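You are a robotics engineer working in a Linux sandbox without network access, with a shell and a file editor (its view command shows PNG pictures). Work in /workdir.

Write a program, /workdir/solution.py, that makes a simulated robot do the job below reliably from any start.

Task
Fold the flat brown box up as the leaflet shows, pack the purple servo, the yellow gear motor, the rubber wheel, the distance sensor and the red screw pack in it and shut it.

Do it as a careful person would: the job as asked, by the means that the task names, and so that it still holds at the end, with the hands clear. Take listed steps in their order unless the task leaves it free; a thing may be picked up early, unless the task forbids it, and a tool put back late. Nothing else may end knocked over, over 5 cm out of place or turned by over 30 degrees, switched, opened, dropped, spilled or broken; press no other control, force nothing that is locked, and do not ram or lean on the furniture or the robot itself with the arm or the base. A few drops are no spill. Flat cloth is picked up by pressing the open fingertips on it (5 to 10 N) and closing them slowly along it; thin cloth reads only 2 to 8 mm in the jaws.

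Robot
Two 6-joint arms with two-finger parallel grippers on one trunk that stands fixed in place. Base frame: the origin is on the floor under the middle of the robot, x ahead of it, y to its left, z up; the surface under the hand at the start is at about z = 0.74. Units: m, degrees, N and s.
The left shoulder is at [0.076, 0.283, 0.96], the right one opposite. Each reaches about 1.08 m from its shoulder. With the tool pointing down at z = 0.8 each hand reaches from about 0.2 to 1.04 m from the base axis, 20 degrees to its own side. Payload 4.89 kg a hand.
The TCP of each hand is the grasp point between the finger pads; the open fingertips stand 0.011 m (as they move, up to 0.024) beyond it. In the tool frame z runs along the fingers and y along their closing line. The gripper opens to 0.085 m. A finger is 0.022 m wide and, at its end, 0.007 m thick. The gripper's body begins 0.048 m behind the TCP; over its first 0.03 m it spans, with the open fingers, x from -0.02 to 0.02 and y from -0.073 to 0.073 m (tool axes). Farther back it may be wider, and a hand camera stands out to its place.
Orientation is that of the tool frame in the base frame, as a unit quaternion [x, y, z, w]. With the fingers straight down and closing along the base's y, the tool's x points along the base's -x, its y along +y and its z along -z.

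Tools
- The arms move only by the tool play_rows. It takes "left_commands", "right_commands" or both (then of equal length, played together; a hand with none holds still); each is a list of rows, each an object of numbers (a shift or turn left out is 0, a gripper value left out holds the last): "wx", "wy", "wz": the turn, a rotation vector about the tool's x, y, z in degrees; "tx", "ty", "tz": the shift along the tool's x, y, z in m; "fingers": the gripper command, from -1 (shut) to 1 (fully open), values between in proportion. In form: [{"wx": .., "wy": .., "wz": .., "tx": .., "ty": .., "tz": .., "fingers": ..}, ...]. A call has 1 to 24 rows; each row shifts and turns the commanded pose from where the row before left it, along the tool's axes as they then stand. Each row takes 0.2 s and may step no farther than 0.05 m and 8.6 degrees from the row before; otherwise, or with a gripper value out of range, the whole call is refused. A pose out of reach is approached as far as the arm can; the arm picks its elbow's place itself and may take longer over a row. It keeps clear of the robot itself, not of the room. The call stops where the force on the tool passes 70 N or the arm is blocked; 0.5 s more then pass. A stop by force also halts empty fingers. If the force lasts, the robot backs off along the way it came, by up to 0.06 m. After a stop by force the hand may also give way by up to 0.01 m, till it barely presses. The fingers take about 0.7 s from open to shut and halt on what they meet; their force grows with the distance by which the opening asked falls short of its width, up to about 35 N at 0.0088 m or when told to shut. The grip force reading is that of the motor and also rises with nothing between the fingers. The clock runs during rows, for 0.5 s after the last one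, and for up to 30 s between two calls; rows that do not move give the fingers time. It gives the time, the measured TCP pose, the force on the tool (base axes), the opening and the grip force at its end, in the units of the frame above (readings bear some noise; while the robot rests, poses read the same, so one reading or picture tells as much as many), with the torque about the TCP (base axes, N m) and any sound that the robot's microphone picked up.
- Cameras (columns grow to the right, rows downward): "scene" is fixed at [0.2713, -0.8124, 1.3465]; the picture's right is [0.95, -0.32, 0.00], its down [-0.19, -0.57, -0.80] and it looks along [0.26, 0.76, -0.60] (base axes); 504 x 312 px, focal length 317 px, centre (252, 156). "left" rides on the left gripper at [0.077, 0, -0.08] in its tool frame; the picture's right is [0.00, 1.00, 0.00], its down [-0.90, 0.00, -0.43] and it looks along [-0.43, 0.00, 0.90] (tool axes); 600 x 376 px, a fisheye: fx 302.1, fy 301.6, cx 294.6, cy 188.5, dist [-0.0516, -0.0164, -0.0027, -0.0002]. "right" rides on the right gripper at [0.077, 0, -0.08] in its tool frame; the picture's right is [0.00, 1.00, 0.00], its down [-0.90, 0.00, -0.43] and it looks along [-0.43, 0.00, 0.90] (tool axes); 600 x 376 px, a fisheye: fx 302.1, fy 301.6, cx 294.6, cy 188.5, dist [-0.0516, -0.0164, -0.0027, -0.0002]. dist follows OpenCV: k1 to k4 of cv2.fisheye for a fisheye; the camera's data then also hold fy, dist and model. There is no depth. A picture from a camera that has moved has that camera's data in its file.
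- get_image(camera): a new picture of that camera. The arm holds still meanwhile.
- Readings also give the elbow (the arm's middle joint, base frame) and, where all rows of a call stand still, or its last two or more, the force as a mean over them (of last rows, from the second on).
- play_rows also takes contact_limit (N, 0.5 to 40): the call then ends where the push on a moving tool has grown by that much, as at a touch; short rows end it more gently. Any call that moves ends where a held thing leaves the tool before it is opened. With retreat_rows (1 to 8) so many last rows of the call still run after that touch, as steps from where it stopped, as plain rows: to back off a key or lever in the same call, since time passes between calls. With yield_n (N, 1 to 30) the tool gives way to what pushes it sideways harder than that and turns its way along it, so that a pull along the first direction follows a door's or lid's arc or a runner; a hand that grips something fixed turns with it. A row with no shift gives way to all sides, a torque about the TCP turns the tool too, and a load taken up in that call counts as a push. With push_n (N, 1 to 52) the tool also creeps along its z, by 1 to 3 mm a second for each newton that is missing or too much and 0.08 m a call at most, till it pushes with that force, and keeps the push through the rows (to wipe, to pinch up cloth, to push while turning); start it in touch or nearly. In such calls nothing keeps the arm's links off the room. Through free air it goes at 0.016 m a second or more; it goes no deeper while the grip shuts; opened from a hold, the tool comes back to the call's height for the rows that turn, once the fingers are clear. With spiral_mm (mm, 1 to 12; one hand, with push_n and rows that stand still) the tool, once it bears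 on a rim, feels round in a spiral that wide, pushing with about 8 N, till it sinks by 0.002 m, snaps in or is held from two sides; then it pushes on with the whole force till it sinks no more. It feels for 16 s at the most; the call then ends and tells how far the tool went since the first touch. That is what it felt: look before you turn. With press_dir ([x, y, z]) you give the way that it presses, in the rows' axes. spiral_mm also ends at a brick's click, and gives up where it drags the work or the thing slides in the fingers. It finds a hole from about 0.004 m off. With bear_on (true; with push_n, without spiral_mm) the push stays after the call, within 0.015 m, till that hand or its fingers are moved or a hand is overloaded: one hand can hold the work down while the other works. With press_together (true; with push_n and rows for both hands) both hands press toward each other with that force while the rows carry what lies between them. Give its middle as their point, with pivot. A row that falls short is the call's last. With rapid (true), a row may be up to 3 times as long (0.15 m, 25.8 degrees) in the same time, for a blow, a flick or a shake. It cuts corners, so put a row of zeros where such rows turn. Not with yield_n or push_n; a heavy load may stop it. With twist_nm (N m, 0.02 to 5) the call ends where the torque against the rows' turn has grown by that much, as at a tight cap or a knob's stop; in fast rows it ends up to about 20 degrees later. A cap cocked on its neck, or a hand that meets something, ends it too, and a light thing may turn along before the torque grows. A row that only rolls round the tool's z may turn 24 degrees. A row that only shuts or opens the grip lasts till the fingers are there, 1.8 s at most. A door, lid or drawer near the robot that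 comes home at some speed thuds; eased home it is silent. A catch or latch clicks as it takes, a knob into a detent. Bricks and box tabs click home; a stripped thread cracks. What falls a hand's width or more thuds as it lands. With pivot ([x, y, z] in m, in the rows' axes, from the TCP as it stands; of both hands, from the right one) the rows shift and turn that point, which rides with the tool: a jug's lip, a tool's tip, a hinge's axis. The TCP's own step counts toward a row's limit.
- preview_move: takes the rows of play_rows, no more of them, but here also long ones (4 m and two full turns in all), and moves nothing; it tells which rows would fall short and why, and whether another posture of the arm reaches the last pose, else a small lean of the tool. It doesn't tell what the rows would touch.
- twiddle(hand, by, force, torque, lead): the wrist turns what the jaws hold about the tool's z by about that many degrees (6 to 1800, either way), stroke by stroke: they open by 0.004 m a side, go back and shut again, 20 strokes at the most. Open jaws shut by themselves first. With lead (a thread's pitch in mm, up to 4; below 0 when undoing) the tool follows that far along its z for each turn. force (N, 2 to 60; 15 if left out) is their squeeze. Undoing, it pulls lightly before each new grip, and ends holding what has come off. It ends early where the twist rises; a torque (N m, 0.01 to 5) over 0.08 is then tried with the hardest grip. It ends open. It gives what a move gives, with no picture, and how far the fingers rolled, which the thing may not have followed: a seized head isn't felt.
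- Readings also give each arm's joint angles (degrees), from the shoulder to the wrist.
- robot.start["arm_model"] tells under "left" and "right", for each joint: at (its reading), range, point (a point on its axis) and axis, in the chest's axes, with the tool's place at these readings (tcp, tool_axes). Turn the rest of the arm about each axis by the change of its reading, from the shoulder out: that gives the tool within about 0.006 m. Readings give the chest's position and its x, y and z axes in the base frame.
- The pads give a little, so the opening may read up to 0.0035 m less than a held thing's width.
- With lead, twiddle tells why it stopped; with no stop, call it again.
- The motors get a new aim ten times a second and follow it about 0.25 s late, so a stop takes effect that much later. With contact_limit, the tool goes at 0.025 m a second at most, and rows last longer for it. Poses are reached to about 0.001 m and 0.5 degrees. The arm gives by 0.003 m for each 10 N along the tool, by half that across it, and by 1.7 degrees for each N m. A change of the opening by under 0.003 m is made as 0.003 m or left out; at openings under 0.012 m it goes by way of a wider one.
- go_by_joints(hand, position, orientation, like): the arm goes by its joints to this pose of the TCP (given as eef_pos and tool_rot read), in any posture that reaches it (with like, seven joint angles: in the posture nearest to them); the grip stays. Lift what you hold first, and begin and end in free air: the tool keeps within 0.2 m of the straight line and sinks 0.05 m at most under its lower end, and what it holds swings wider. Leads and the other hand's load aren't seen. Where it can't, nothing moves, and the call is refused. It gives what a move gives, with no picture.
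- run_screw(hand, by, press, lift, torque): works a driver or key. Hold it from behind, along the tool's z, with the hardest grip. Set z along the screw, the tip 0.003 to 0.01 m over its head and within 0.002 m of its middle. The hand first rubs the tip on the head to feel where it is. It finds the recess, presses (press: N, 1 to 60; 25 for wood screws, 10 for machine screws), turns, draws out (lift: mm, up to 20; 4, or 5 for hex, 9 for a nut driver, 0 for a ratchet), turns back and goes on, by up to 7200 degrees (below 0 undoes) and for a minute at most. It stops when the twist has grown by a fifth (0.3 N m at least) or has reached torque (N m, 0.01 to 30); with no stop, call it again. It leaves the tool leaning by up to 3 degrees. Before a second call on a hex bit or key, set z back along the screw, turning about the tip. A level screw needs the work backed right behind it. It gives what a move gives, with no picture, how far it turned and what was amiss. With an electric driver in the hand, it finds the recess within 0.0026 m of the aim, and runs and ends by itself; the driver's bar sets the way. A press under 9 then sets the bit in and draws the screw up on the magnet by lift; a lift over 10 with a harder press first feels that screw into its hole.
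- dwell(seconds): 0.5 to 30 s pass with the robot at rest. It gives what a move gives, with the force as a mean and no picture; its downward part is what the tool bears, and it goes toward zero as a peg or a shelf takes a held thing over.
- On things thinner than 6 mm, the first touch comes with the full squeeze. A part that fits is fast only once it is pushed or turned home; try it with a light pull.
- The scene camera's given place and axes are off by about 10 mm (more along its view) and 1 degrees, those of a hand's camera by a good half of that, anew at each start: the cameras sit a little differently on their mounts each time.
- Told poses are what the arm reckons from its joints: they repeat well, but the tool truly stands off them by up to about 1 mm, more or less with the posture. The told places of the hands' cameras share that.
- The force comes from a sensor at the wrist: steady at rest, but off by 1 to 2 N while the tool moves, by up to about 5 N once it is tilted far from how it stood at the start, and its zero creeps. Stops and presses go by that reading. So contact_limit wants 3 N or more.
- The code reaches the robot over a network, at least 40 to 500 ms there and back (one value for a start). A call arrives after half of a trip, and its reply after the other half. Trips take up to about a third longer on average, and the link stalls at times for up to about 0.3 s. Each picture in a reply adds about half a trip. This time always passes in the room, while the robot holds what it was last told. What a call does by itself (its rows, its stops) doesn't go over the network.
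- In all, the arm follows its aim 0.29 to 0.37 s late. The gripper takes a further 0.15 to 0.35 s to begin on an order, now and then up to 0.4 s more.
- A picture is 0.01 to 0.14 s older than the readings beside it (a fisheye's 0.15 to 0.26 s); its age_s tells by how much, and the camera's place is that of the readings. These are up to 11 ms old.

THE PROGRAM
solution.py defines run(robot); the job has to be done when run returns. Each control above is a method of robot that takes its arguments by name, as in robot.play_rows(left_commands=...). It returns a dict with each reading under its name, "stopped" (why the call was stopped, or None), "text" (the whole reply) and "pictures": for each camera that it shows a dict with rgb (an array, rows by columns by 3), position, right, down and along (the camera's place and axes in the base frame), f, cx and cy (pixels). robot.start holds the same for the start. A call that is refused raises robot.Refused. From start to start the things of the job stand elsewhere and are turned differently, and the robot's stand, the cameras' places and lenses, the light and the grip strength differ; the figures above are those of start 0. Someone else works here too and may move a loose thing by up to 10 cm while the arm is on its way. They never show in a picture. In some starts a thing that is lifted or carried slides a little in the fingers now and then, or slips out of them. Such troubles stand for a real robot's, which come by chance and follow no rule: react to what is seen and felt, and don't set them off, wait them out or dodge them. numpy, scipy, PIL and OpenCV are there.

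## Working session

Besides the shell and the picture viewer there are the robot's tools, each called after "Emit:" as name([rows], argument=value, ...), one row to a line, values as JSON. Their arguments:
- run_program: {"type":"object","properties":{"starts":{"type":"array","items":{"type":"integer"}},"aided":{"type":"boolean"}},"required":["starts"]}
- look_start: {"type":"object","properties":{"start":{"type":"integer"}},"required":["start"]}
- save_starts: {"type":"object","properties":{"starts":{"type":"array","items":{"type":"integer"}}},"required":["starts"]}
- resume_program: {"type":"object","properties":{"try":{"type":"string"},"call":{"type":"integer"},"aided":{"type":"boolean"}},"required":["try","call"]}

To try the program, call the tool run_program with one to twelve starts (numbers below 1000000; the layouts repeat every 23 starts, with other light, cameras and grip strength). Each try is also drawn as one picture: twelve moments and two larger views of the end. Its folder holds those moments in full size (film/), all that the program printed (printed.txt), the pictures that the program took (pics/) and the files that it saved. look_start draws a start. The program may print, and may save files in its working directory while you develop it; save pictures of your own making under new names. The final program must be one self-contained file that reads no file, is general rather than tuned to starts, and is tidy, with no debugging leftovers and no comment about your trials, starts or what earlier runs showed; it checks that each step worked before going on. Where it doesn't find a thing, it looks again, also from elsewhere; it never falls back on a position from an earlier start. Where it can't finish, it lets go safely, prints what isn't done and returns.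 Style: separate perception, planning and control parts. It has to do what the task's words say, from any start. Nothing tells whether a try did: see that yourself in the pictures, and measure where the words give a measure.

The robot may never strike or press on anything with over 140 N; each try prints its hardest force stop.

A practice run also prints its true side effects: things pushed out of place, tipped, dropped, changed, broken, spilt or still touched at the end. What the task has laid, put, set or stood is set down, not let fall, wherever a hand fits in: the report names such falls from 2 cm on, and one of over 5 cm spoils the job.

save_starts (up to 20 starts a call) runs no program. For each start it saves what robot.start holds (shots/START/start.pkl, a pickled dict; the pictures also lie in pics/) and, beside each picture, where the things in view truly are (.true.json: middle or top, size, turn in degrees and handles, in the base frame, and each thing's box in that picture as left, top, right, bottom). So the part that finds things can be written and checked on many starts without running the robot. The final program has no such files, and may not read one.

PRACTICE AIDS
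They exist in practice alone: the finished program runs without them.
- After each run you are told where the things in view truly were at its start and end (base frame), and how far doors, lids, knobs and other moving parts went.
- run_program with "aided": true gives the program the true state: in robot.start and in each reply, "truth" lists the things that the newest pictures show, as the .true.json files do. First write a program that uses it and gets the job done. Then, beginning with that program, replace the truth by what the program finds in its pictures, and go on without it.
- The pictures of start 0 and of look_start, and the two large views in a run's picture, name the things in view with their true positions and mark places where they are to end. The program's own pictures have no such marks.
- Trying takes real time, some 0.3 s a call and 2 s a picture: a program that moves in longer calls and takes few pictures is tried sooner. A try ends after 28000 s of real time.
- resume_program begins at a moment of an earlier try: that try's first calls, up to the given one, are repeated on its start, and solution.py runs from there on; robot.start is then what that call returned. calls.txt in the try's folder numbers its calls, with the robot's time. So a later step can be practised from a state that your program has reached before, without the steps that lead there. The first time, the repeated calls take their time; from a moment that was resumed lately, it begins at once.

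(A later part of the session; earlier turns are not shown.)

```bash
cd /workdir/dev; ls; cat src/s1_geometry.py
```

```text
allmock.sh
ang.py
base0.py
base1.py
body0.py
caps0.py
ctl.py
dbg1.py
e1.py
e10.py
e11.py
e12.py
e13.py
e14.py
e15.py
e16.py
e17.py
e18.py
e19.py
e2.py
e20.py
e21.py
e22.py
e23.py
e3.py
e4.py
e5.py
e6.py
e7.py
e8.py
e9.py
exp.py
feas.py
fitc.py
it.py
kin.py
last.sh
lay.py
lid0.py
m_truth.py
m_x.py
mk.sh
mk2.sh
mock.py
model0.py
mont.py
p0_head.py
prior.py
prior_t.py
src
stub.py
trace.py
vis0.py
"""Fold a flat mailer box, pack five parts into it and shut it, with two arms.

All lengths are millimetres, all angles degrees. The box frame has its origin in
the middle of the box's floor on the table: a runs across the box, b toward its
front wall, z up. A hand's pose is that of its closed fingertips.
"""
import functools
import itertools
import math
from collections import namedtuple

import cv2
import numpy as np
from scipy.optimize import least_squares, minimize
from scipy.spatial.transform import Rotation

# ------------------------------------------------------------------ geometry

X, Y, Z = np.eye(3)
TABLE = 740.0
HANDS = ("left", "right")
Pose = namedtuple("Pose", "p R")
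Block = namedtuple("Block", "centre R half")


class Trouble(Exception):
    """A step could not be done."""


def other(hand):
    return "right" if hand == "left" else "left"


def sin(angle):
    return math.sin(math.radians(angle))


def cos(angle):
    return math.cos(math.radians(angle))


def length(v):
    return np.linalg.norm(v, axis=-1)


def unit(v):
    return v / np.maximum(length(v), 1e-12)[..., None]


def wrap(angle):
    return (angle + 180.0) % 360.0 - 180.0


def turn(axis, angle):
    return cv2.Rodrigues(axis * math.radians(angle))[0]


def heading(angle):
    return np.array([cos(angle), sin(angle), 0.0])


def azimuth(v):
    return math.degrees(math.atan2(v[1], v[0]))


def attitude(camera, lean=0.0, toward=0.0):
    """Fingers down, the camera at an azimuth, the wrist leaning toward another one."""
    upright = np.column_stack([heading(camera), heading(camera - 90.0), -Z])
    return turn(heading(toward + 90.0), lean) @ upright


def raised(pose, height):
    """The pose moved straight up to a height, unless it is above that already."""
    return Pose(np.append(pose.p[:2], max(pose.p[2], height)), pose.R)


def distance_to(blocks, points):
    """How far each point is from the nearest block."""
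    nearest = np.full(points.shape[:-1], 1e3)
    for block in blocks:
        outside = np.abs((points - block.centre) @ block.R) - block.half
        nearest = np.minimum(nearest, length(np.maximum(outside, 0)))
    return nearest


class Frame:
    """A level frame: a place on the table and a turn about the vertical."""

    def __init__(self, x, y, angle, height=0.0):
        self.origin = np.array([x, y, TABLE + height])
        self.angle = float(angle)
        self.R = turn(Z, angle)

    def point(self, local):
        return self.origin + np.asarray(local, float) @ self.R.T

    def local(self, point):
        return (point - self.origin) @ self.R

    def pose(self, local):
        return Pose(self.point(local.p), self.R @ local.R)

    def moved(self, a, b, angle, height=0.0):
        x, y, z = self.point((a, b, height))
        return Frame(x, y, self.angle + angle, z - TABLE)

    def apart(self, frame, radius):
        """How far a point at this radius may lie from its twin in another frame."""
        return length(frame.origin - self.origin) + radius * abs(math.radians(wrap(frame.angle - self.angle)))


# ----------------------------------------------------- the box and the parts

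CARD = 3.0
Panel = namedtuple("Panel", "parent hinge out outline")
Part = namedtuple("Part", "size grip width slot")


def die_cut():
    """The panels of the flat blank, each after the one that it hangs on."""
    def mirrored(half):
        return half + [(-a, b) for a, b in reversed(half)]

    panels = {
        "floor": Panel(None, (0, 0), 0, mirrored([(86.5, -86.5), (86.5, 86.5)])),
        "front wall": Panel("floor", (0, 86.5), 90, mirrored([(86.5, 86.5), (86.5, 140)])),
        "wall top": Panel("front wall", (0, 140), 90, mirrored([(83, 140), (83, 146.3)])),
        "inner wall": Panel("wall top", (0, 146.3), 90, mirrored([(79, 146.3), (79, 196)])),
        "back wall": Panel("floor", (0, -86.5), 270, mirrored([(86.5, -86.5), (86.5, -139.7)])),
        "lid": Panel("back wall", (0, -139.7), 270, mirrored([(82.5, -139.7), (82.5, -302.7)])),
        "flap": Panel("lid", (0, -302.7), 270, mirrored([(78, -302.7), (78, -325), (66, -348)])),
    }
    wing = [(82.5, -147), (112, -190), (126, -205), (126, -282), (82.5, -297)]
    ear = [(89.5, 83.3), (139, 83.3), (139, 122), (129, 142.3), (89.5, 142.3)]
    side = [(86.5, -83.3), (140, -83.3), (140, 83.3), (86.5, 83.3)]
    for name, s, out in (("far", 1, 0), ("near", -1, 180)):
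        panels[name + " side"] = Panel("floor", (86.5 * s, 0), out, [(a * s, b) for a, b in side])
        panels[name + " wing"] = Panel("lid", (82.5 * s, -225), out, [(a * s, b) for a, b in wing])
        for end, e in (("front", 1), ("back", -1)):
            panels[f"{name} {end} ear"] = Panel(name + " side", (90 * s, 83.3 * e), 90 * e,
                                                [(a * s, b * e) for a, b in ear])
    return panels


PANELS = die_cut()

# Each part's size, where along it the jaws take it, how wide it is there, and its place in the box.
PARTS = {
    "purple servo": Part((54, 42, 20), -6, 36, (42, -40, 90)),
    "yellow gear motor": Part((65, 36, 19), -4, 22, (46, 32, 90)),
    "rubber wheel": Part((41, 41, 18), 0, 41, (-30, -36, 0)),
    "distance sensor": Part((46, 22, 18), 0, 20, (-3, 13, 90)),
    "red screw pack": Part((52, 34, 18), 0, 34, (-46, 41, 0)),
}


def family(name):
    """A panel and all that hang on it."""
    return [name] + [n for child, panel in PANELS.items() if panel.parent == name for n in family(child)]


@functools.cache
def rim(name):
    """Points along a panel's outline, in the middle of the card."""
    corners = np.insert(np.array(PANELS[name].outline, float), 2, CARD / 2, axis=1)
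    return np.concatenate([np.linspace(a, b, math.ceil(length(b - a) / 12), endpoint=False)
                           for a, b in zip(corners, np.roll(corners, -1, axis=0))])


class Box:
    """Where the box is and how far each of its creases is folded."""

    def __init__(self, frame, angles=None):
        self.frame = frame
        self.angles = angles or dict.fromkeys(PANELS, 0.0)

    def folded(self, angles):
        return Box(self.frame, {**self.angles, **angles})

    def placed(self):
        """For each panel, the motion that takes its points from the flat blank to the base frame."""
        poses = {None: Pose(self.frame.origin, self.frame.R)}
        for name, panel in PANELS.items():
            hinge, parent = np.array([*panel.hinge, CARD / 2]), poses[panel.parent]
            fold = turn(heading(panel.out - 90), self.angles[name])
            poses[name] = Pose(parent.p + parent.R @ (hinge - fold @ hinge), parent.R @ fold)
        return poses

    def points(self, name, flat):
        return self.placed[name].p + np.asarray(flat, float) @ self.placed[name].R.T

    def blocks(self, names=PANELS):
        """Those of the panels that stand up from the table."""
        blocks = []
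        for name in names:
            if self.points(name, rim(name))[:, 2].max() > TABLE + 8:
                low, high = rim(name).min(0), rim(name).max(0)
                blocks.append(Block(self.points(name, (low + high) / 2), self.placed[name].R,
                                    (high - low + CARD * Z) / 2))
        return blocks


class Scene:
    """What is known of the things on the table."""

    def __init__(self):
        self.box = None
        self.parts = {}
        self.on_table = None
        self.leaflet = Block(np.array([800.0, 0.0, TABLE + 135]), np.eye(3), np.array([520.0, 900.0, 135.0]))

    def part_blocks(self, without=None):
        return [Block(frame.point(PARTS[name].size[2] / 2 * Z), frame.R, np.array(PARTS[name].size) / 2)
                for name, frame in self.parts.items() if name != without]

    def is_packed(self, name):
        return name in self.parts and np.abs(self.box.frame.local(self.parts[name].origin)[:2]).max() < 62
```

```bash
cd /workdir/dev; cat src/s2_arm.py src/s4_strokes.py
```

```text
# ------------------------------------------------------------------ the arms

TIP = 24.0          # closed fingertips beyond the TCP
MAX_GAP = 85.0
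PAD = 11.0          # half a finger's width
NAIL = 6.35         # a fingertip's thickness
KNUCKLE = 13.0      # a finger's thickness above its tip

# The robot's body as spheres. Links: how many, radius, and the room that the robot keeps round them.
LINK_SPHERES = {"base": (3, 60, 26), "shoulder": (3, 60, 26), "upper arm": (8, 50, 26), "elbow": (3, 55, 20),
                "forearm": (9, 38, 20), "wrist 1": (4, 40, 20), "wrist 2": (3, 40, 20), "wrist 3": (5, 40, 14)}
# Hand: tool x, tool y, height above the fingertips, radius, and its share in a jaw's travel.
HAND_SPHERES = np.array(
    [(0, 0, 103, 36, 0), (-33, 0, 130, 24, 0), (50, 0, 125, 18, 0), (80, 16, 120, 19, 0), (80, -16, 120, 19, 0)]
    + [(0, s * y, height, radius, s * share) for s in (1, -1) for y, height, radius, share in
       ((45, 92, 20, 0.2), (28, 70, 19, 0.6), (13, 50, 14, 1), (1, 32, 12, 1), (1, 12, 12, 1))])
LINK_OF = np.array([name for name, (count, _, _) in LINK_SPHERES.items() for _ in range(count)]
                   + ["finger" if height < 60 else "hand" for height in HAND_SPHERES[:, 2]])
RADIUS = np.array([r for count, r, _ in LINK_SPHERES.values() for _ in range(count)] + list(HAND_SPHERES[:, 3]))
PADDED = RADIUS + [LINK_SPHERES[name][2] if name in LINK_SPHERES else 5 for name in LINK_OF]
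FINGERS = LINK_OF == "finger"
OWN_PAIRS = np.nonzero(
    np.outer(np.isin(LINK_OF, ["base", "shoulder", "upper arm"]),
             np.isin(LINK_OF, ["wrist 1", "wrist 2", "wrist 3", "hand", "finger"]))
    | np.outer(LINK_OF == "forearm", LINK_OF == "hand"))


def shortening(gap):
    """How far the fingertips draw back as the jaws open."""
    return 57.0 - math.sqrt(57.0**2 - (gap / 2 - 5.5)**2)


def hand_body(p, R, gap):
    """The centres of the hand's spheres, for arrays of poses."""
    x, y, height, _, share = HAND_SPHERES.T
    local = np.column_stack([x, y + share * gap / 2, -height - np.abs(share) * shortening(gap)])
    return p[..., None, :] + local @ np.swapaxes(R, -1, -2)


def room_between(first, second):
    """The clearance between each of the first and each of the second postures of the two arms."""
    a, b = (np.float32(centres.reshape(-1, 3) - TABLE * Z) for centres in (first, second))
    squared = np.sum(a * a, 1)[:, None] + np.sum(b * b, 1) - 2 * a @ b.T
    apart = np.sqrt(np.maximum(squared, 0)).reshape(len(first), len(PADDED), len(second), len(PADDED))
    return ((apart - np.float32(PADDED)).min(3) - PADDED[:, None]).min(1)


class Arm:
    """Kinematics of one arm in its elbow-up posture."""

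    def __init__(self, model, chest, side):
        point = np.array(model["point"]) * 1000 + chest
        self.side = side
        self.base = point[0]
        self.upper = length(np.cross(point[3] - point[1], model["axis"][1]))
        self.fore = length(point[4] - point[3])
        self.offset = abs((point[5] - point[0]) @ np.array(model["axis"][1]))
        self.wrist = length(np.cross(point[6] - point[5], model["axis"][6]))
        self.tool = abs((point[5] - chest - np.array(model["tcp"]) * 1000) @ np.array(model["axis"][6])) + TIP
        self.range = np.delete(np.array(model["range"]), 2, axis=0)

    def wrist_axes(self, p, along):
        """The wrist's centre, the shoulder's pan, the level axis of the arm's plane and the axis of wrist 2."""
        centre = p - self.tool * along
        d = centre - self.base
        radius = np.maximum(np.hypot(d[..., 0], d[..., 1]), self.offset + 1)
        pan = np.arctan2(d[..., 1], d[..., 0]) + self.side * np.arcsin(self.offset / radius)
        out = np.stack([np.cos(pan), np.sin(pan), 0 * pan], -1)
        return centre, pan, out, unit(np.cross(along, np.cross(Z, out)))

    def roll(self, p, R):
        w = self.wrist_axes(p, R[..., 2])[3]
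        return self.side * np.arctan2(-np.sum(w * R[..., 1], -1), -np.sum(w * R[..., 0], -1))

    def body(self, p, R, gap):
        """For arrays of poses: the spheres' centres, and how far the arm is from its limits and from itself."""
        along = R[..., 2]
        centre, pan, out, w = self.wrist_axes(p, along)
        n = -self.side * np.cross(Z, out)
        knee = centre - self.wrist * w
        r, z = np.sum((knee - self.base) * out, -1), (knee - self.base)[..., 2]
        span = np.hypot(r, z)
        bend = np.arccos(np.clip((span**2 - self.upper**2 - self.fore**2) / (2 * self.upper * self.fore), -1, 1))
        lift = np.arctan2(r, z) - np.arctan2(self.fore * np.sin(bend), self.upper + self.fore * np.cos(bend))
        pitch = lift + bend + np.pi / 2 - np.arctan2(np.sum(w * out, -1), w[..., 2])
        swing = np.arccos(np.clip(np.sum(along * n, -1), -1, 1))
        joints = np.degrees(np.stack([-self.side * pan, lift, bend, pitch, swing, self.roll(p, R)], -1))

        base = self.base + 0 * out
        upper = self.upper * (np.sin(lift)[..., None] * out + np.cos(lift)[..., None] * Z)
        elbow, end = base + upper + 7 * n, knee + (7 - self.offset) * n
        rods = [(base - 100 * Z, base + 20 * Z), (base + 38 * n, base + 158 * n),
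                (base + 138 * n + 0.12 * upper, base + 138 * n + 0.9 * upper), (elbow + 20 * n, elbow + 140 * n),
                (elbow + 0.1 * (end - elbow), elbow + 0.92 * (end - elbow)), (end - 25 * n, end + 90 * n),
                (knee - 10 * w, knee + 70 * w), (centre - 20 * along, centre + 115 * along)]
        links = [np.linspace(a, b, count, axis=-2) for (a, b), (count, _, _) in zip(rods, LINK_SPHERES.values())]
        centres = np.concatenate(links + [hand_body(p, R, gap)], -2)

        i, j = OWN_PAIRS
        own = (length(centres[..., i, :] - centres[..., j, :]) - PADDED[i] - PADDED[j]).min(-1)
        travel = np.minimum(joints - self.range[:, 0], self.range[:, 1] - joints).min(-1)
        return centres, np.minimum(np.minimum(own, 4 * (travel - 3)), self.upper + self.fore - span - 5)

    def between(self, start, end):
        """Poses on a straight line, with the last joint turning the way that its range allows."""
        first, last = (math.degrees(self.roll(*pose)) for pose in (start, end))
        count = math.ceil(max(2, abs(last - first) / 16, length(end.p - start.p) / 40))
        poses = []
        for s in np.linspace(0, 1, count + 1)[1:]:
            p, along = start.p + s * (end.p - start.p), unit(start.R[:, 2] + s * (end.R[:, 2] - start.R[:, 2]))
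            x = turn(along, -self.side * (first + s * (last - first))) @ -self.wrist_axes(p, along)[3]
            poses.append(Pose(p, np.column_stack([x, np.cross(along, x), along])))
        return poses


# ----------------------------------------------------- planning: the strokes

HOVER = 130.0       # fingertip height between strokes
CARRY = 80.0        # fingertip height with a part in the jaws
PRELOAD = 6.5       # how far inside an edge the fingertip aims to lift it
BITE = 9.0          # fingertip height when it takes a part

# A stroke is one way to do something: legs of poses in the box frame, and a cost.
Stroke = namedtuple("Stroke", "cost legs gap")
# A task offers strokes for one hand and aids for the other. The stroke touches some panels and sweeps them
# through some angles. The aid must lie within a few centimetres of it along "across". The outcome gives
# the least and the usual angle that each crease keeps.
Task = namedtuple("Task", "strokes aids touched sweep across outcome")

FLOOR_SPOTS = list(itertools.product((-50, -25, 0, 25, 50), (-50, -25, 0, 30, 55)))
LID_SPOTS = list(itertools.product((-50, -25, 0, 25, 50), (-170, -200, -230, -260)))

# The outer pad's edge (b, z), the opening and the lean, as the jaws roll the inner wall over into its slots.
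STRADDLE = [(150, 36, 85, 55), (125, 30, 85, 55), (105, 38, 85, 55), (88.5, 40, 85, 55), (88.5, 40, 58, 50),
            (88.5, 40, 53, 37), (88.5, 40, 48, 24), (88.5, 36, 44, 14), (88.5, 28, 44, 5), (88.5, 11, 44, 0),
            (88.5, 11, 26, 0), (88.5, 11, 13, 0)]


def variants(legs, face, side, offsets, swings=(0, 20, -20), gap=0.0):
    """The same stroke elsewhere along the crease, with the hand turned about or swung in its leading face."""
    corner = NAIL if face is X else PAD
    strokes = []
    for (rank, offset), swing, flip in itertools.product(enumerate(offsets), swings, (0, 180)):
        twist = turn(face, swing) @ turn(Z, flip)
        moved = [[Pose(p + offset * side - corner * abs(sin(swing)) * R[:, 2], R @ twist) for p, R in leg]
                 for leg in legs]
        strokes.append(Stroke(0.3 * rank + abs(swing) / 20 + flip / 900, moved, gap))
    return strokes


def holds(spots):
    """Ways to pin the card to the table with the shut fingers."""
    stances = [(0.5, attitude(camera)) for camera in range(0, 360, 90)]
    stances += [(abs(lean - 22) / 20 + flip / 600, attitude(toward + flip, lean, toward))
                for lean in (15, 25, 35) for toward in range(0, 360, 45) for flip in (0, 180)]
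    return [Stroke(cost + math.hypot(a, 0) / 500, [[Pose(np.array([a, b, 14.0]), R)]], 0.0)
            for a, b in spots for cost, R in stances]


def edge_lift(name, reach, rise, clear):
    """Legs that set the fingertip down beside a panel's free edge and lift that edge, pressed against it."""
    panel = PANELS[name]
    root, out, R = np.array([*panel.hinge, 0.0]), heading(panel.out), attitude(panel.out)
    entry = [Pose(root + (reach + PAD + 7 + clear) * out + 7 * Z, R), Pose(root + (reach + PAD + 7) * out + 2.5 * Z, R)]
    arc = []
    for t in np.linspace(0, rise, 6):
        radius = reach - np.interp(t, (25, 50), (PRELOAD, PRELOAD / 2))
        arc.append(Pose(root + (PAD + radius * cos(t) + CARD / 2 * sin(t)) * out + (radius * sin(t) - 2.5 * (t > 0)) * Z, R))
    return entry, arc


def crease_task(name, reach, lever, over, outcome, offsets=(0, 25, -25), clear=0.0):
    """Lifts a panel and folds it past its place, as the card springs back."""
    panel = PANELS[name]
    root, out, R = np.array([*panel.hinge, 0.0]), heading(panel.out), attitude(panel.out)
    entry, arc = edge_lift(name, reach, 50, clear)

    def on_face(t):
        return root + (PAD + lever * cos(t) + CARD / 2 * sin(t)) * out + (lever * sin(t) + CARD / 2 * (1 - cos(t))) * Z

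    heights = np.linspace(arc[-1].p[2], on_face(90)[2], 6)[1:-1]
    fold = [root + (PAD + (reach - CARD) * cos(t) + CARD / 2 * sin(t)) * out + z * Z
            for t, z in zip((58, 66, 74, 82), heights)]
    fold += [on_face(t) for t in np.linspace(90, over, 8)]
    back = [on_face(t) + 2 * Z for t in np.linspace(over, 90, 5)]
    back.append(on_face(90) + (10 + max(reach * cos(outcome[0]), clear)) * out + 5 * Z)
    legs = [entry, arc, [Pose(p, R) for p in fold], [Pose(p, R) for p in back]]
    side = heading(panel.out + 90)
    return Task(variants(legs, X, side, offsets), holds(LID_SPOTS if panel.parent == "lid" else FLOOR_SPOTS),
                family(name), [{name: t} for t in (90, (90 + over) / 2, over)], side, {name: outcome})


def ear_task(name, box, over, outcome):
    """Sweeps an ear round its crease; the fingertip pushes low, so as not to bend the side wall back."""
    sa, sb = np.sign(PANELS[name].hinge)
    root = np.array([sa * (86.5 + 18 * cos(box.angles[PANELS[name].parent])), sb * 83.3, 19.0])
    away = azimuth((-0.6 * sa, 0.8 * sb))
    paths = [[root + np.interp(t, (-60, 30), (58, 42)) * np.array([-sa * sin(t - 21.6), sb * cos(t - 21.6), 0])
              for t in turns] for turns in (np.linspace(box.angles[name] - 25, over, 18),
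                                            np.linspace(over, outcome[1] - 3, 8))]
    strokes, corner = [], box.blocks([name, PANELS[name].parent])
    for (lean, aside), camera in itertools.product(((18, 0), (18, 30), (18, -30), (8, 0), (18, 60), (18, -60)),
                                                   range(0, 360, 45)):
        R = attitude(away + camera, lean, away + aside)
        sweep, back = ([Pose(p + 6 * R[:, 2], R) for p in path] for path in paths)
        cost = (18 - lean * cos(aside)) / 10 * (1 + abs(sin(camera))) + abs(sin(camera)) / 2
        if (distance_to(corner, hand_body(*box.frame.pose(sweep[0]), 0)) - HAND_SPHERES[:, 3]).min() > 4:
            strokes.append(Stroke(cost, [sweep[:1], sweep[1:], back[1:]], 0.0))
    return Task(strokes, holds(FLOOR_SPOTS), [name], [{name: 90}, {name: over}], None, {name: outcome})


def curl_task():
    """Lifts the far end of the front panels and pushes it back, which creases the top of the wall."""
    entry, arc = edge_lift("front wall", 109.5, 45, 0)
    push, back = ([Pose(np.array([0, b, z], float), attitude(90)) for b, z in path] for path in
                  ([(165, 60), (140, 50), (120, 44), (104, 41)], [(170, 40), (195, 60)]))
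    return Task(variants([entry, arc, push, back], X, X, (0, 12, -12)), holds(FLOOR_SPOTS), family("front wall"),
                [{"front wall": 30, "wall top": 130}], X, {"front wall": (-5, 7), "wall top": (45, 69)})


def lock_task():
    """Takes the front wall and the inner wall between the jaws and closes them on each other."""
    poses = []
    for b, z, gap, lean in STRADDLE:
        R = attitude(180, lean, 90)
        poses.append(Pose(np.array([0, b, z]) + gap / 2 * np.array([0, -cos(lean), sin(lean)])
                          + shortening(gap) * R[:, 2], R))
    return Task(variants([poses[:1], poses[1:]], Y, X, (0,), (0, 15, -15), STRADDLE[0][2]), holds(FLOOR_SPOTS),
                family("front wall") + [name for name in PANELS if "front ear" in name],
                [{"front wall": 90, "wall top": t} for t in (60, 90, 135)], X, {"front wall": (83, 89.5)})


def behind_lid(wall, lid, radius, lean):
    """The back of the fingers against the outside of the lid, or of the back wall where the radius is negative."""
    slope = wall + lid
    normal = np.array([0, sin(slope), cos(slope)])
    crease = np.array([0, -86.5 - 53.2 * cos(wall), CARD / 2 + 53.2 * sin(wall)])
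    touch = crease + radius * np.array([0, -cos(slope), sin(slope)]) - CARD / 2 * normal
    front, up = np.array([0, cos(lean), sin(lean)]), np.array([0, -sin(lean), cos(lean)])
    corner = max((NAIL * front, KNUCKLE * front + 6.5 * up, -NAIL * front), key=lambda v: v @ normal)
    return Pose(touch - corner, attitude(180, lean, 270))


def over_crease(lean, height):
    """The back of the fingers rolling over the top edge of the upright back wall."""
    front, up = np.array([0, cos(lean), sin(lean)]), np.array([0, -sin(lean), cos(lean)])
    return Pose(np.array([0, -89.9, 54.7]) - KNUCKLE * front - height * up, attitude(180, lean, 270))


def from_behind(points, lean):
    return [Pose(np.array([0, b, z], float), attitude(180, lean, 270)) for b, z in points]


def lid_task():
    """Raises the lid by its flap, so that it stays ajar for a finger."""
    arc = [(-144.7 - 181 * cos(t), 181 * sin(t) - 3) for t in np.linspace(6.5, 70, 9)]
    legs = [from_behind(points, 42) for points in ([(-365, 17)], arc, arc[-2:-5:-1] + [(-350, 110)])]
    return Task(variants(legs, Y, X, (0, 25, -25)), holds(FLOOR_SPOTS), family("back wall"),
                [{"back wall": 25, "lid": 60}], None, {"lid": (9, 16)})


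def back_wall_task():
    """Scoops the lid up, slides down to its root and pushes the back wall upright."""
    scoop = from_behind([(-292, 25)] + [(-139.7 - 154 * cos(t), 154 * sin(t)) for t in np.linspace(12, 45, 5)], 50)
    slide = [behind_lid(*state, 50) for state in ((8, 50, 145), (8, 63, 140), (8, 63, 60), (10, 62, 20))]
    push = [behind_lid(wall, lid, 8, 45) for wall, lid in ((15, 58), (28, 52), (42, 46), (58, 42), (74, 39), (90, 37))]
    legs = [from_behind([(-350, 25)], 50), scoop + slide + push, push[-2:1:-1] + from_behind([(-235, 45)], 45)]
    return Task(variants(legs, Y, X, (0, 25, -25)), holds(FLOOR_SPOTS), family("back wall"),
                [{"back wall": 90, "lid": 40}], None, {"back wall": (28, 40), "lid": (15, 33)})


def shut_task():
    """One hand brings the back wall and the lid over; the other stops the box, then tucks the flap in."""
    wall = [behind_lid(angle, 0, -13, lean) for angle, lean in ((28, 50), (45, 42), (60, 35), (75, 25), (88, 10))]
    roll = [over_crease(*state) for state in ((0, 20), (-10, 20), (-20, 20), (-30, 20), (-34, 10), (-36, 0))]
    lid = [behind_lid(80, 75, radius, lean) for radius, lean in ((25, -25), (45, -5), (65, 10))]
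    lower = [[behind_lid(90, angle, 59, 10)] for angle in (72, 84, 93)]
    legs = [from_behind([(-235, 30)], 50), from_behind([(-160, 16)], 50) + wall + roll + lid, *lower]

    def in_front(points, lean):
        return [Pose(np.array([0, b, z], float), attitude(90, lean, 90)) for b, z in points]

    aids = [in_front([(120, 45)], 45), in_front([(97, 36)], 45),
            in_front([(140, 40), (150, 84)], 45) + in_front([(135, 84)], 8),
            in_front([(102.5, 81.5), (97.5, 73.5), (91, 66.5), (82, 62)], 8), in_front([(80, 64)], 30),
            in_front([(110, 75), (150, 100)], 30)]
    return Task(variants(legs, Y, X, (0, 20, -20)), variants(aids, X, X, (0, 20, -20)), list(PANELS), [], X,
                {"back wall": (84, 90), "lid": (86, 90)})


def drags(wall, angle, shift):
    """Ways to pinch a standing wall and take the box along by a shift (a, b, turn)."""
    panel = PANELS[wall]
    out = heading(panel.out)
    pinch = Pose(np.array([*panel.hinge, 28.0]) + (28 / math.tan(math.radians(angle)) - 3 * (wall == "front wall")) * out,
                 attitude(panel.out + 90, 90 - angle, panel.out))
    strokes = variants([[pinch]], Y, heading(panel.out + 90), (0,), gap=40.0)
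    steps = [(s * np.array([*shift[:2], 0]), turn(Z, s * shift[2])) for s in np.linspace(0, 1, 7)[1:]]
    return [Stroke(cost, [[entry], [Pose(by + R @ entry.p, R @ entry.R) for by, R in steps]], gap)
            for cost, ((entry,),), gap in strokes]


def overviews():
    """Sets of high poses from which the hand cameras see the table; the later ones are for a second look."""
    def high(x, y, camera):
        return Pose(np.array([x, y, TABLE + 330.0]), attitude(camera))

    return [[{"left": high(420, 200, 180), "right": high(420, -400, 180)},
             {"left": high(560, 120, 170), "right": high(560, -260, 190)}],
            [{"left": high(700, 250, 150), "right": high(720, -250, 180)},
             {"left": high(450, 300, 90), "right": high(620, -450, 230)}],
            [{"left": high(480, 100, 0), "right": high(480, -450, 290)}]]


def grasps(name):
    """Ways to take a part across its width, in the part's own frame."""
    part = PARTS[name]
    turns = range(0, 180, 30) if part.size[0] == part.size[1] else [0]
    return [stroke for angle in turns for stroke in
            variants([[Pose(np.array([part.grip, 0, BITE - shortening(part.width)]), attitude(angle))]], Y, X, (0,),
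                     (0, 15, -15, 30, -30, 40, -40), part.size[1] + 20)]
```

```bash
cd /workdir/dev; cat src/s5_planner.py src/s6_control.py
```

```text
# ------------------------------------------- planning: choices and free ways

COMFORT = 25.0      # clearance beyond which more is of no use
PARK = {"left": Pose(np.array([400.0, 480.0, TABLE + 330]), attitude(180)),
        "right": Pose(np.array([400.0, -560.0, TABLE + 330]), attitude(180))}
EASY = 2.5          # the cost of a task that is not worth improving on
# Shifts of the box (a, b, turn), by what they cost.
SHIFTS = sorted((2 + math.hypot(a, b) / 50 + abs(angle) / 10, (a, b, angle)) for a, b, angle in itertools.product(
    (-50, -25, 0, 25, 50, 80), (-40, 0, 40, 80, 120, 160), (-30, -20, -10, 0, 10, 20)))


def strain(room):
    return np.where(room < 0, np.inf, 8 * np.maximum(1 - room / COMFORT, 0) ** 2)


def stacked(poses):
    return Pose(np.array([pose.p for pose in poses]), np.array([pose.R for pose in poses]))


def samples(stroke):
    """A few poses that stand for a stroke, with two on the way down to it and one above its end."""
    poses = [pose for leg in stroke.legs for pose in leg]
    kept = sorted({*np.linspace(0, len(poses) - 1, min(len(poses), 9)).round().astype(int),
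                   *np.cumsum([len(leg) for leg in stroke.legs]) - 1})
    return stacked([raised(poses[0], HOVER), raised(poses[0], HOVER / 2), *(poses[k] for k in kept),
                    raised(poses[-1], HOVER)])


class Planner:
    """Chooses the strokes that leave the arms most room, and finds the ways between them."""

    def __init__(self, arms, scene):
        self.arms = arms
        self.scene = scene

    def room(self, hand, poses, gap, walls, touching):
        """The arm's spheres and their least clearance at each pose; touching fingers are left out."""
        centres, room = self.arms[hand].body(*poses, gap)
        near = centres[..., -len(HAND_SPHERES):, :]
        table = np.where(FINGERS, 1e3, centres[..., 2] - TABLE - RADIUS).min(-1)
        card = (distance_to(walls, near) - HAND_SPHERES[:, 3] + 1e3 * touching * FINGERS[-len(HAND_SPHERES):]).min(-1)
        leaflet = (distance_to([self.scene.leaflet], centres) - RADIUS).min(-1) - 6
        return centres, np.minimum.reduce([room, 3 * table, 3 * card, leaflet])

    def rate(self, hand, strokes, frame, walls, touching=False, taking=None):
        """The cost of each stroke for a hand, and the arm's spheres along it."""
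        p, R = stacked([samples(stroke) for stroke in strokes])
        centres, room = self.room(hand, Pose(frame.point(p), frame.R @ R), strokes[0].gap, walls, touching)
        near = centres[..., -len(HAND_SPHERES):, :]
        parts = (distance_to(self.scene.part_blocks(taking), near) - HAND_SPHERES[:, 3]).min((-1, -2))
        crowding = 10 * np.maximum(1 - parts / 8, 0) ** 2
        return np.array([stroke.cost for stroke in strokes]) + strain(room.min(-1)) + crowding, centres

    def rate_alone(self, hand, *arguments):
        """The cost of each stroke for a hand while the other is parked."""
        costs, bodies = self.rate(hand, *arguments)
        parked = self.arms[other(hand)].body(*stacked([PARK[other(hand)]]), MAX_GAP)[0]
        return costs + strain(room_between(np.concatenate(bodies), parked).reshape(len(costs), -1).min(1))

    def pair(self, task, box):
        """The cost of the best way to do a task, the working hand, its stroke and the other hand's aid."""
        swept = [block for angles in task.sweep for block in box.folded(angles).blocks(task.touched)]
        untouched = [name for name in PANELS if name not in task.touched]
        spots = np.array([aid.legs[0][0].p for aid in task.aids])
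        best = (np.inf, None, None, None)
        for hand in HANDS:
            costs, bodies = self.rate(hand, task.strokes, box.frame, box.blocks(untouched), touching=True)
            if costs.min() >= best[0]:
                continue
            aid_costs, aid_bodies = self.rate(other(hand), task.aids, box.frame, box.blocks(), not task.sweep)
            aid_costs += strain(3 * (distance_to(swept, aid_bodies[:, 2]) - RADIUS).min(-1))
            for k in np.argsort(costs)[:16]:
                total = costs[k] + aid_costs
                if task.across is not None:
                    offset = np.abs((spots - task.strokes[k].legs[0][0].p) @ task.across)
                    total += np.where(offset > 40, np.inf, offset / 60)
                hopeful = np.argsort(total)[:np.sum(total < best[0])]
                for some in np.array_split(hopeful, len(hopeful) // 100 + 1):
                    if some.size and total[some[0]] < best[0]:
                        total[some] += strain(self.apart(bodies[k], aid_bodies[some]))
                        j = some[np.argmin(total[some])]
                        if total[j] < best[0]:
                            best = (total[j], hand, task.strokes[k], task.aids[j])
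        return best

    @staticmethod
    def apart(worker, aids):
        """The clearance between a stroke and each aid: while the aid goes down, and while the stroke runs."""
        waiting = room_between(worker[:1], np.concatenate(aids)).reshape(len(aids), -1)
        working = room_between(worker, np.concatenate(aids[:, 2:-1])).min(0).reshape(len(aids), -1)
        return np.minimum(waiting.min(1), working.min(1))

    def fits(self, box, now):
        """Whether the box would lie on the table, no nearer to the other things than is safe or than now."""
        def nearness(candidate):
            outline = np.concatenate([candidate.points(name, rim(name)) for name in PANELS])
            return np.array([min(distance_to(self.scene.part_blocks(), outline).min(), 30),
                             min(distance_to([self.scene.leaflet], outline).min(), 20)])

        feet = [(a, b, 0) for a in (-70, 70) for b in (80, -80)] + [(a, -270, 0) for a in (-50, 50)]
        return self.scene.on_table(box.frame.point(feet)).all() and (nearness(box) >= nearness(now) - 1).all()

    def relocation(self, task, cost):
        """The hand, stroke and shift that drag the box to where the task is roomy, if that is worth it."""
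        box, best = self.scene.box, None
        walls = [name for name in ("front wall", "far side", "near side") if box.angles[name] > 65][:1]
        for size, shift in SHIFTS if walls else []:
            if size + EASY >= cost:
                break
            stages = [Box(box.frame.moved(*(s * np.array(shift))), box.angles) for s in (1, 0.7, 0.35)]
            if all(self.fits(stage, box) for stage in stages):
                there = size + max(self.pair(task, stages[0])[0], EASY)
                strokes = drags(walls[0], box.angles[walls[0]], shift)
                for hand in HANDS if there < cost else []:
                    costs = there + self.rate_alone(hand, strokes, box.frame, [])
                    if costs.min() < cost:
                        cost, best = costs.min(), (hand, strokes[np.argmin(costs)], shift)
        return best

    def close_views(self):
        """For each hand, low poses round the blank that turn its camera different ways."""
        views = []
        for hand, camera in itertools.product(HANDS, (90, 180, 270)):
            strokes = [Stroke(abs(b - middle) / 50 + abs(a) / 30 + abs(turned) / 15,
                              [[Pose(np.array([a, b, 170.0]), attitude(camera + turned))]], 0.0)
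                       for middle in [-80 - 90 * sin(camera)] for a in (-40, 0, 40, 80)
                       for b in range(-250, 101, 50) for turned in (0, 30, -30)]
            costs = self.rate_alone(hand, strokes, self.scene.box.frame, [])
            if costs.min() < np.inf:
                views.append({**PARK, hand: self.scene.box.frame.pose(strokes[np.argmin(costs)].legs[0][0])})
        return views

    def transfer(self, name, box):
        """The cost of the best way to pack a part, the hand, its grasp, and the part's place in the box frame."""
        strokes, (a, b, angle) = grasps(name), PARTS[name].slot
        walls, best = box.blocks(), (np.inf, None, None, None)
        for hand in HANDS:
            taking = self.rate_alone(hand, strokes, self.scene.parts[name], walls, False, name)
            for flip in range(0, 360, 30 if PARTS[name].size[0] == PARTS[name].size[1] else 180):
                fitting = [abs((turn(Z, flip) @ stroke.legs[0][0].R[:, 1]) @ Y) > 0.99 for stroke in strokes]
                narrow = [stroke._replace(gap=PARTS[name].width + 8) for stroke in strokes]
                placing = self.rate_alone(hand, narrow, box.frame.moved(a, b, angle + flip, CARD), walls, True, name)
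                total = np.where(fitting, taking + placing, np.inf)
                if total.min() < best[0]:
                    best = (total.min(), hand, strokes[np.argmin(total)], (a, b, angle + flip, CARD))
        return best

    def route(self, hand, start, end, gap, partner):
        """The lowest roomy way over to a pose, and its least clearance."""
        walls = self.scene.box.blocks() if self.scene.box else []
        ways = []
        for height in (0, 190, 260, 340):
            first, last = raised(start, TABLE + height), raised(end, TABLE + height)
            across = self.arms[hand].between(first, last)
            upright = [Pose(p, low.R) for low, high in ((start, first), (end, last)) for p in np.linspace(low.p, high.p, 5)]
            centres, room = self.room(hand, stacked(upright + across), gap, walls, False)
            room = np.minimum(room, room_between(centres, partner)[:, 0])
            ways.append((round(room.min() - min(room[0] - 3, 0)), [first, *across, end]))
            if ways[-1][0] >= COMFORT / 2:
                break
        return max(ways, key=lambda way: way[0])

    def arrange(self, poses, gaps, targets):
        """Moves, hand by hand, to the targets; a hand that is in the other's way goes aside first."""
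        orders = []
        for count, first in itertools.product(range(3), HANDS):
            aside = [(hand, PARK[hand]) for hand in (other(first), first)[:count]]
            now, moves, least = dict(poses), [], np.inf
            for hand, target in aside + [(hand, targets[hand]) for hand in (first, other(first)) if hand in targets]:
                partner = self.arms[other(hand)].body(*stacked([now[other(hand)]]), gaps[other(hand)])[0]
                room, way = self.route(hand, now[hand], target, gaps[hand], partner)
                now[hand], least = target, min(least, room)
                moves.append((hand, way))
            if least >= COMFORT / 2:
                return moves
            orders.append((least, moves))
        least, moves = max(orders, key=lambda order: order[0])
        if least < 0:
            raise Trouble("the arms find no free way")
        return moves


# ------------------------------------------------------------------- control

GIVE = 0.42         # how far a fingertip lags behind its aim, for each newton against it


def tip_pose(reading, hand):
    R = Rotation.from_quat(reading[hand + "_tool_rot"]).as_matrix()
    return Pose(np.array(reading[hand + "_eef_pos"]) * 1000 + TIP * R[:, 2], R)


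def rows_between(start, end, step):
    a, b = (pose.p - TIP * pose.R[:, 2] for pose in (start, end))
    twist = Rotation.from_matrix(start.R.T @ end.R).as_rotvec()
    count = math.ceil(max(length(b - a) / step, math.degrees(length(twist)) / 8.0) - 0.02)
    rows, R = [], start.R
    for _ in range(count):
        values = [*(R.T @ (b - a) / count / 1000), *np.degrees(twist / count)]
        rows.append({key: float(v) for key, v in zip(("tx", "ty", "tz", "wx", "wy", "wz"), values)})
        R = R @ cv2.Rodrigues(twist / count)[0]
    return rows


def jaw_command(gap):
    return float(np.clip(2 * gap / MAX_GAP - 1, -1, 1))


class Hands:
    """Moves the hands by rows. It keeps each hand's aim, and its trail since it was last in free air."""

    def __init__(self, robot):
        self.robot = robot
        self.reading = robot.start
        self.aim = {hand: self.pose(hand) for hand in HANDS}
        self.trail = {hand: [] for hand in HANDS}

    def pose(self, hand):
        return tip_pose(self.reading, hand)

    def force(self, hand):
        return np.array(self.reading[hand + "_force"])

    def gap(self, hand):
        return max(self.reading[hand + "_finger_gap"] * 1000, 0.0)

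    def play(self, hand, rows, **options):
        """Tells whether all rows ran."""
        for first in range(0, len(rows), 24):
            try:
                self.reading = self.robot.play_rows(**{hand + "_commands": rows[first:first + 24]}, **options)
            except self.robot.Refused as refusal:
                raise Trouble(f"the {hand} arm refused a move: {refusal}") from None
            if self.reading["stopped"]:
                return False
        return True

    def follow(self, hand, poses, step, limit=None, gap=None):
        """Passes through the poses, by at most a step in each row; tells whether it got to the last."""
        rows = [row for a, b in itertools.pairwise([self.aim[hand], *poses]) for row in rows_between(a, b, step)]
        if gap is not None and abs(gap - self.gap(hand)) > 2:
            rows += [{} for _ in range(3 - len(rows))]
            for row, opening in zip(rows, np.linspace(self.gap(hand), gap, len(rows) + 1)[1:]):
                row["fingers"] = jaw_command(opening)
        done = not rows or self.play(hand, rows + [{}], **({"contact_limit": limit} if limit else {}))
        self.aim[hand] = poses[-1] if done and poses else self.pose(hand)
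        return done

    def travel(self, hand, poses, step=40.0):
        """Moves through free air."""
        done = self.follow(hand, poses, step)
        self.aim[hand], self.trail[hand] = self.pose(hand), []
        if not done or length(self.aim[hand].p - poses[-1].p) > 8:
            raise Trouble(f"the {hand} hand did not arrive")

    def trace(self, hand, poses, step=8.0, limit=35):
        """Moves in touch with the work."""
        self.trail[hand] += [self.aim[hand], *poses]
        if not self.follow(hand, poses, step, limit) or length(self.pose(hand).p - poses[-1].p) > 20:
            raise Trouble(f"the {hand} hand is blocked")

    def squeeze_along(self, hand, pose, gap):
        """Moves while the jaws close. Card that gives way between them ends a call, so it goes on after that."""
        self.trail[hand] += [self.aim[hand], pose]
        for _ in range(3):
            self.follow(hand, [pose], 6.0, 40, gap)
            if length(self.pose(hand).p - pose.p) < 6:
                return
        raise Trouble(f"the {hand} hand is blocked")

    def descend(self, hand, pose):
        """Comes down to a pose, feeling its way over the last part."""
        above = raised(pose, max(pose.p[2] + 12, TABLE + 62))
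        self.trail[hand] += [self.aim[hand], above]
        if not self.follow(hand, [above], 30.0):
            raise Trouble(f"the {hand} hand is blocked")
        self.trace(hand, [pose], limit=8)

    def shift(self, hand, by, step, limit=None):
        return self.follow(hand, [Pose(self.aim[hand].p + by, self.aim[hand].R)], step, limit)

    def rise(self, hand, height=HOVER):
        """Lifts the hand off its work."""
        if self.force(hand)[2] > 12:
            self.shift(hand, 25 * Z, 12.0)
            self.aim[hand] = self.pose(hand)
        self.travel(hand, [raised(self.aim[hand], TABLE + height)], 25.0)

    def back_out(self, hand):
        """Goes back along the trail, from its first pose that is near the hand."""
        if self.trail[hand]:
            apart = length(stacked(self.trail[hand]).p - self.pose(hand).p)
            here = np.argmax(apart < apart.min() + 5)
            self.aim[hand] = Pose(self.pose(hand).p - GIVE * self.force(hand), self.pose(hand).R)
            self.follow(hand, self.trail[hand][:here][::-1], 12.0, 40)
            self.aim[hand] = self.pose(hand)
        self.rise(hand)

    def set_gap(self, hand, gap):
        """Opens or shuts the jaws; tells the opening that they come to."""
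        self.play(hand, [{"fingers": jaw_command(gap)}])
        return self.gap(hand)

    def bear_down(self, hand, force):
        """Presses straight down and keeps that push while the other hand works."""
        def press(rows):
            self.play(hand, rows, push_n=force, press_dir=(self.pose(hand).R.T @ -Z).tolist(), bear_on=True)

        before = self.force(hand)
        press([{}] * 10)
        p, R = self.pose(hand)
        # The arm bends sideways as it presses; unrelieved, that would drag the card along.
        press(rows_between(Pose(p, R), Pose(p + GIVE * (self.force(hand) - before) * (X + Y), R), 3.0) + [{}] * 2)
        self.aim[hand] = self.pose(hand)
        if self.force(hand)[2] < 0.6 * force:
            raise Trouble(f"the {hand} hand finds nothing to hold down")

    def nudge(self, hand, by, step):
        self.trace(hand, [Pose(self.aim[hand].p + by, self.aim[hand].R)], step, None)

    def skim(self, hand):
        """Feels for the table and stays just over it; a fingertip that is pressed on it would judder along."""
        before = self.force(hand)[2]
        self.nudge(hand, (TABLE - 1.5 - self.aim[hand].p[2]) * Z, 0.5)
        level = self.pose(hand).p[2] if self.force(hand)[2] - before > 1.5 else TABLE
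        self.nudge(hand, (level + 0.5 - self.aim[hand].p[2]) * Z, 2.0)

    def lever(self, hand, arc):
        """Presses against a free edge and carries it along an arc; tells whether it still bears on it."""
        inward = unit((arc[-1].p - arc[0].p) * (X + Y))
        before = self.force(hand)
        self.nudge(hand, (arc[0].p - self.aim[hand].p) * (X + Y), 2.0)
        missing = np.clip(PRELOAD - GIVE * (before - self.force(hand)) @ inward, -3, 4)
        self.trace(hand, [Pose(p + missing * inward, R) for p, R in [self.aim[hand], *arc[1:]]], 20.0, None)
        return length(self.force(hand) - before) > 2
```

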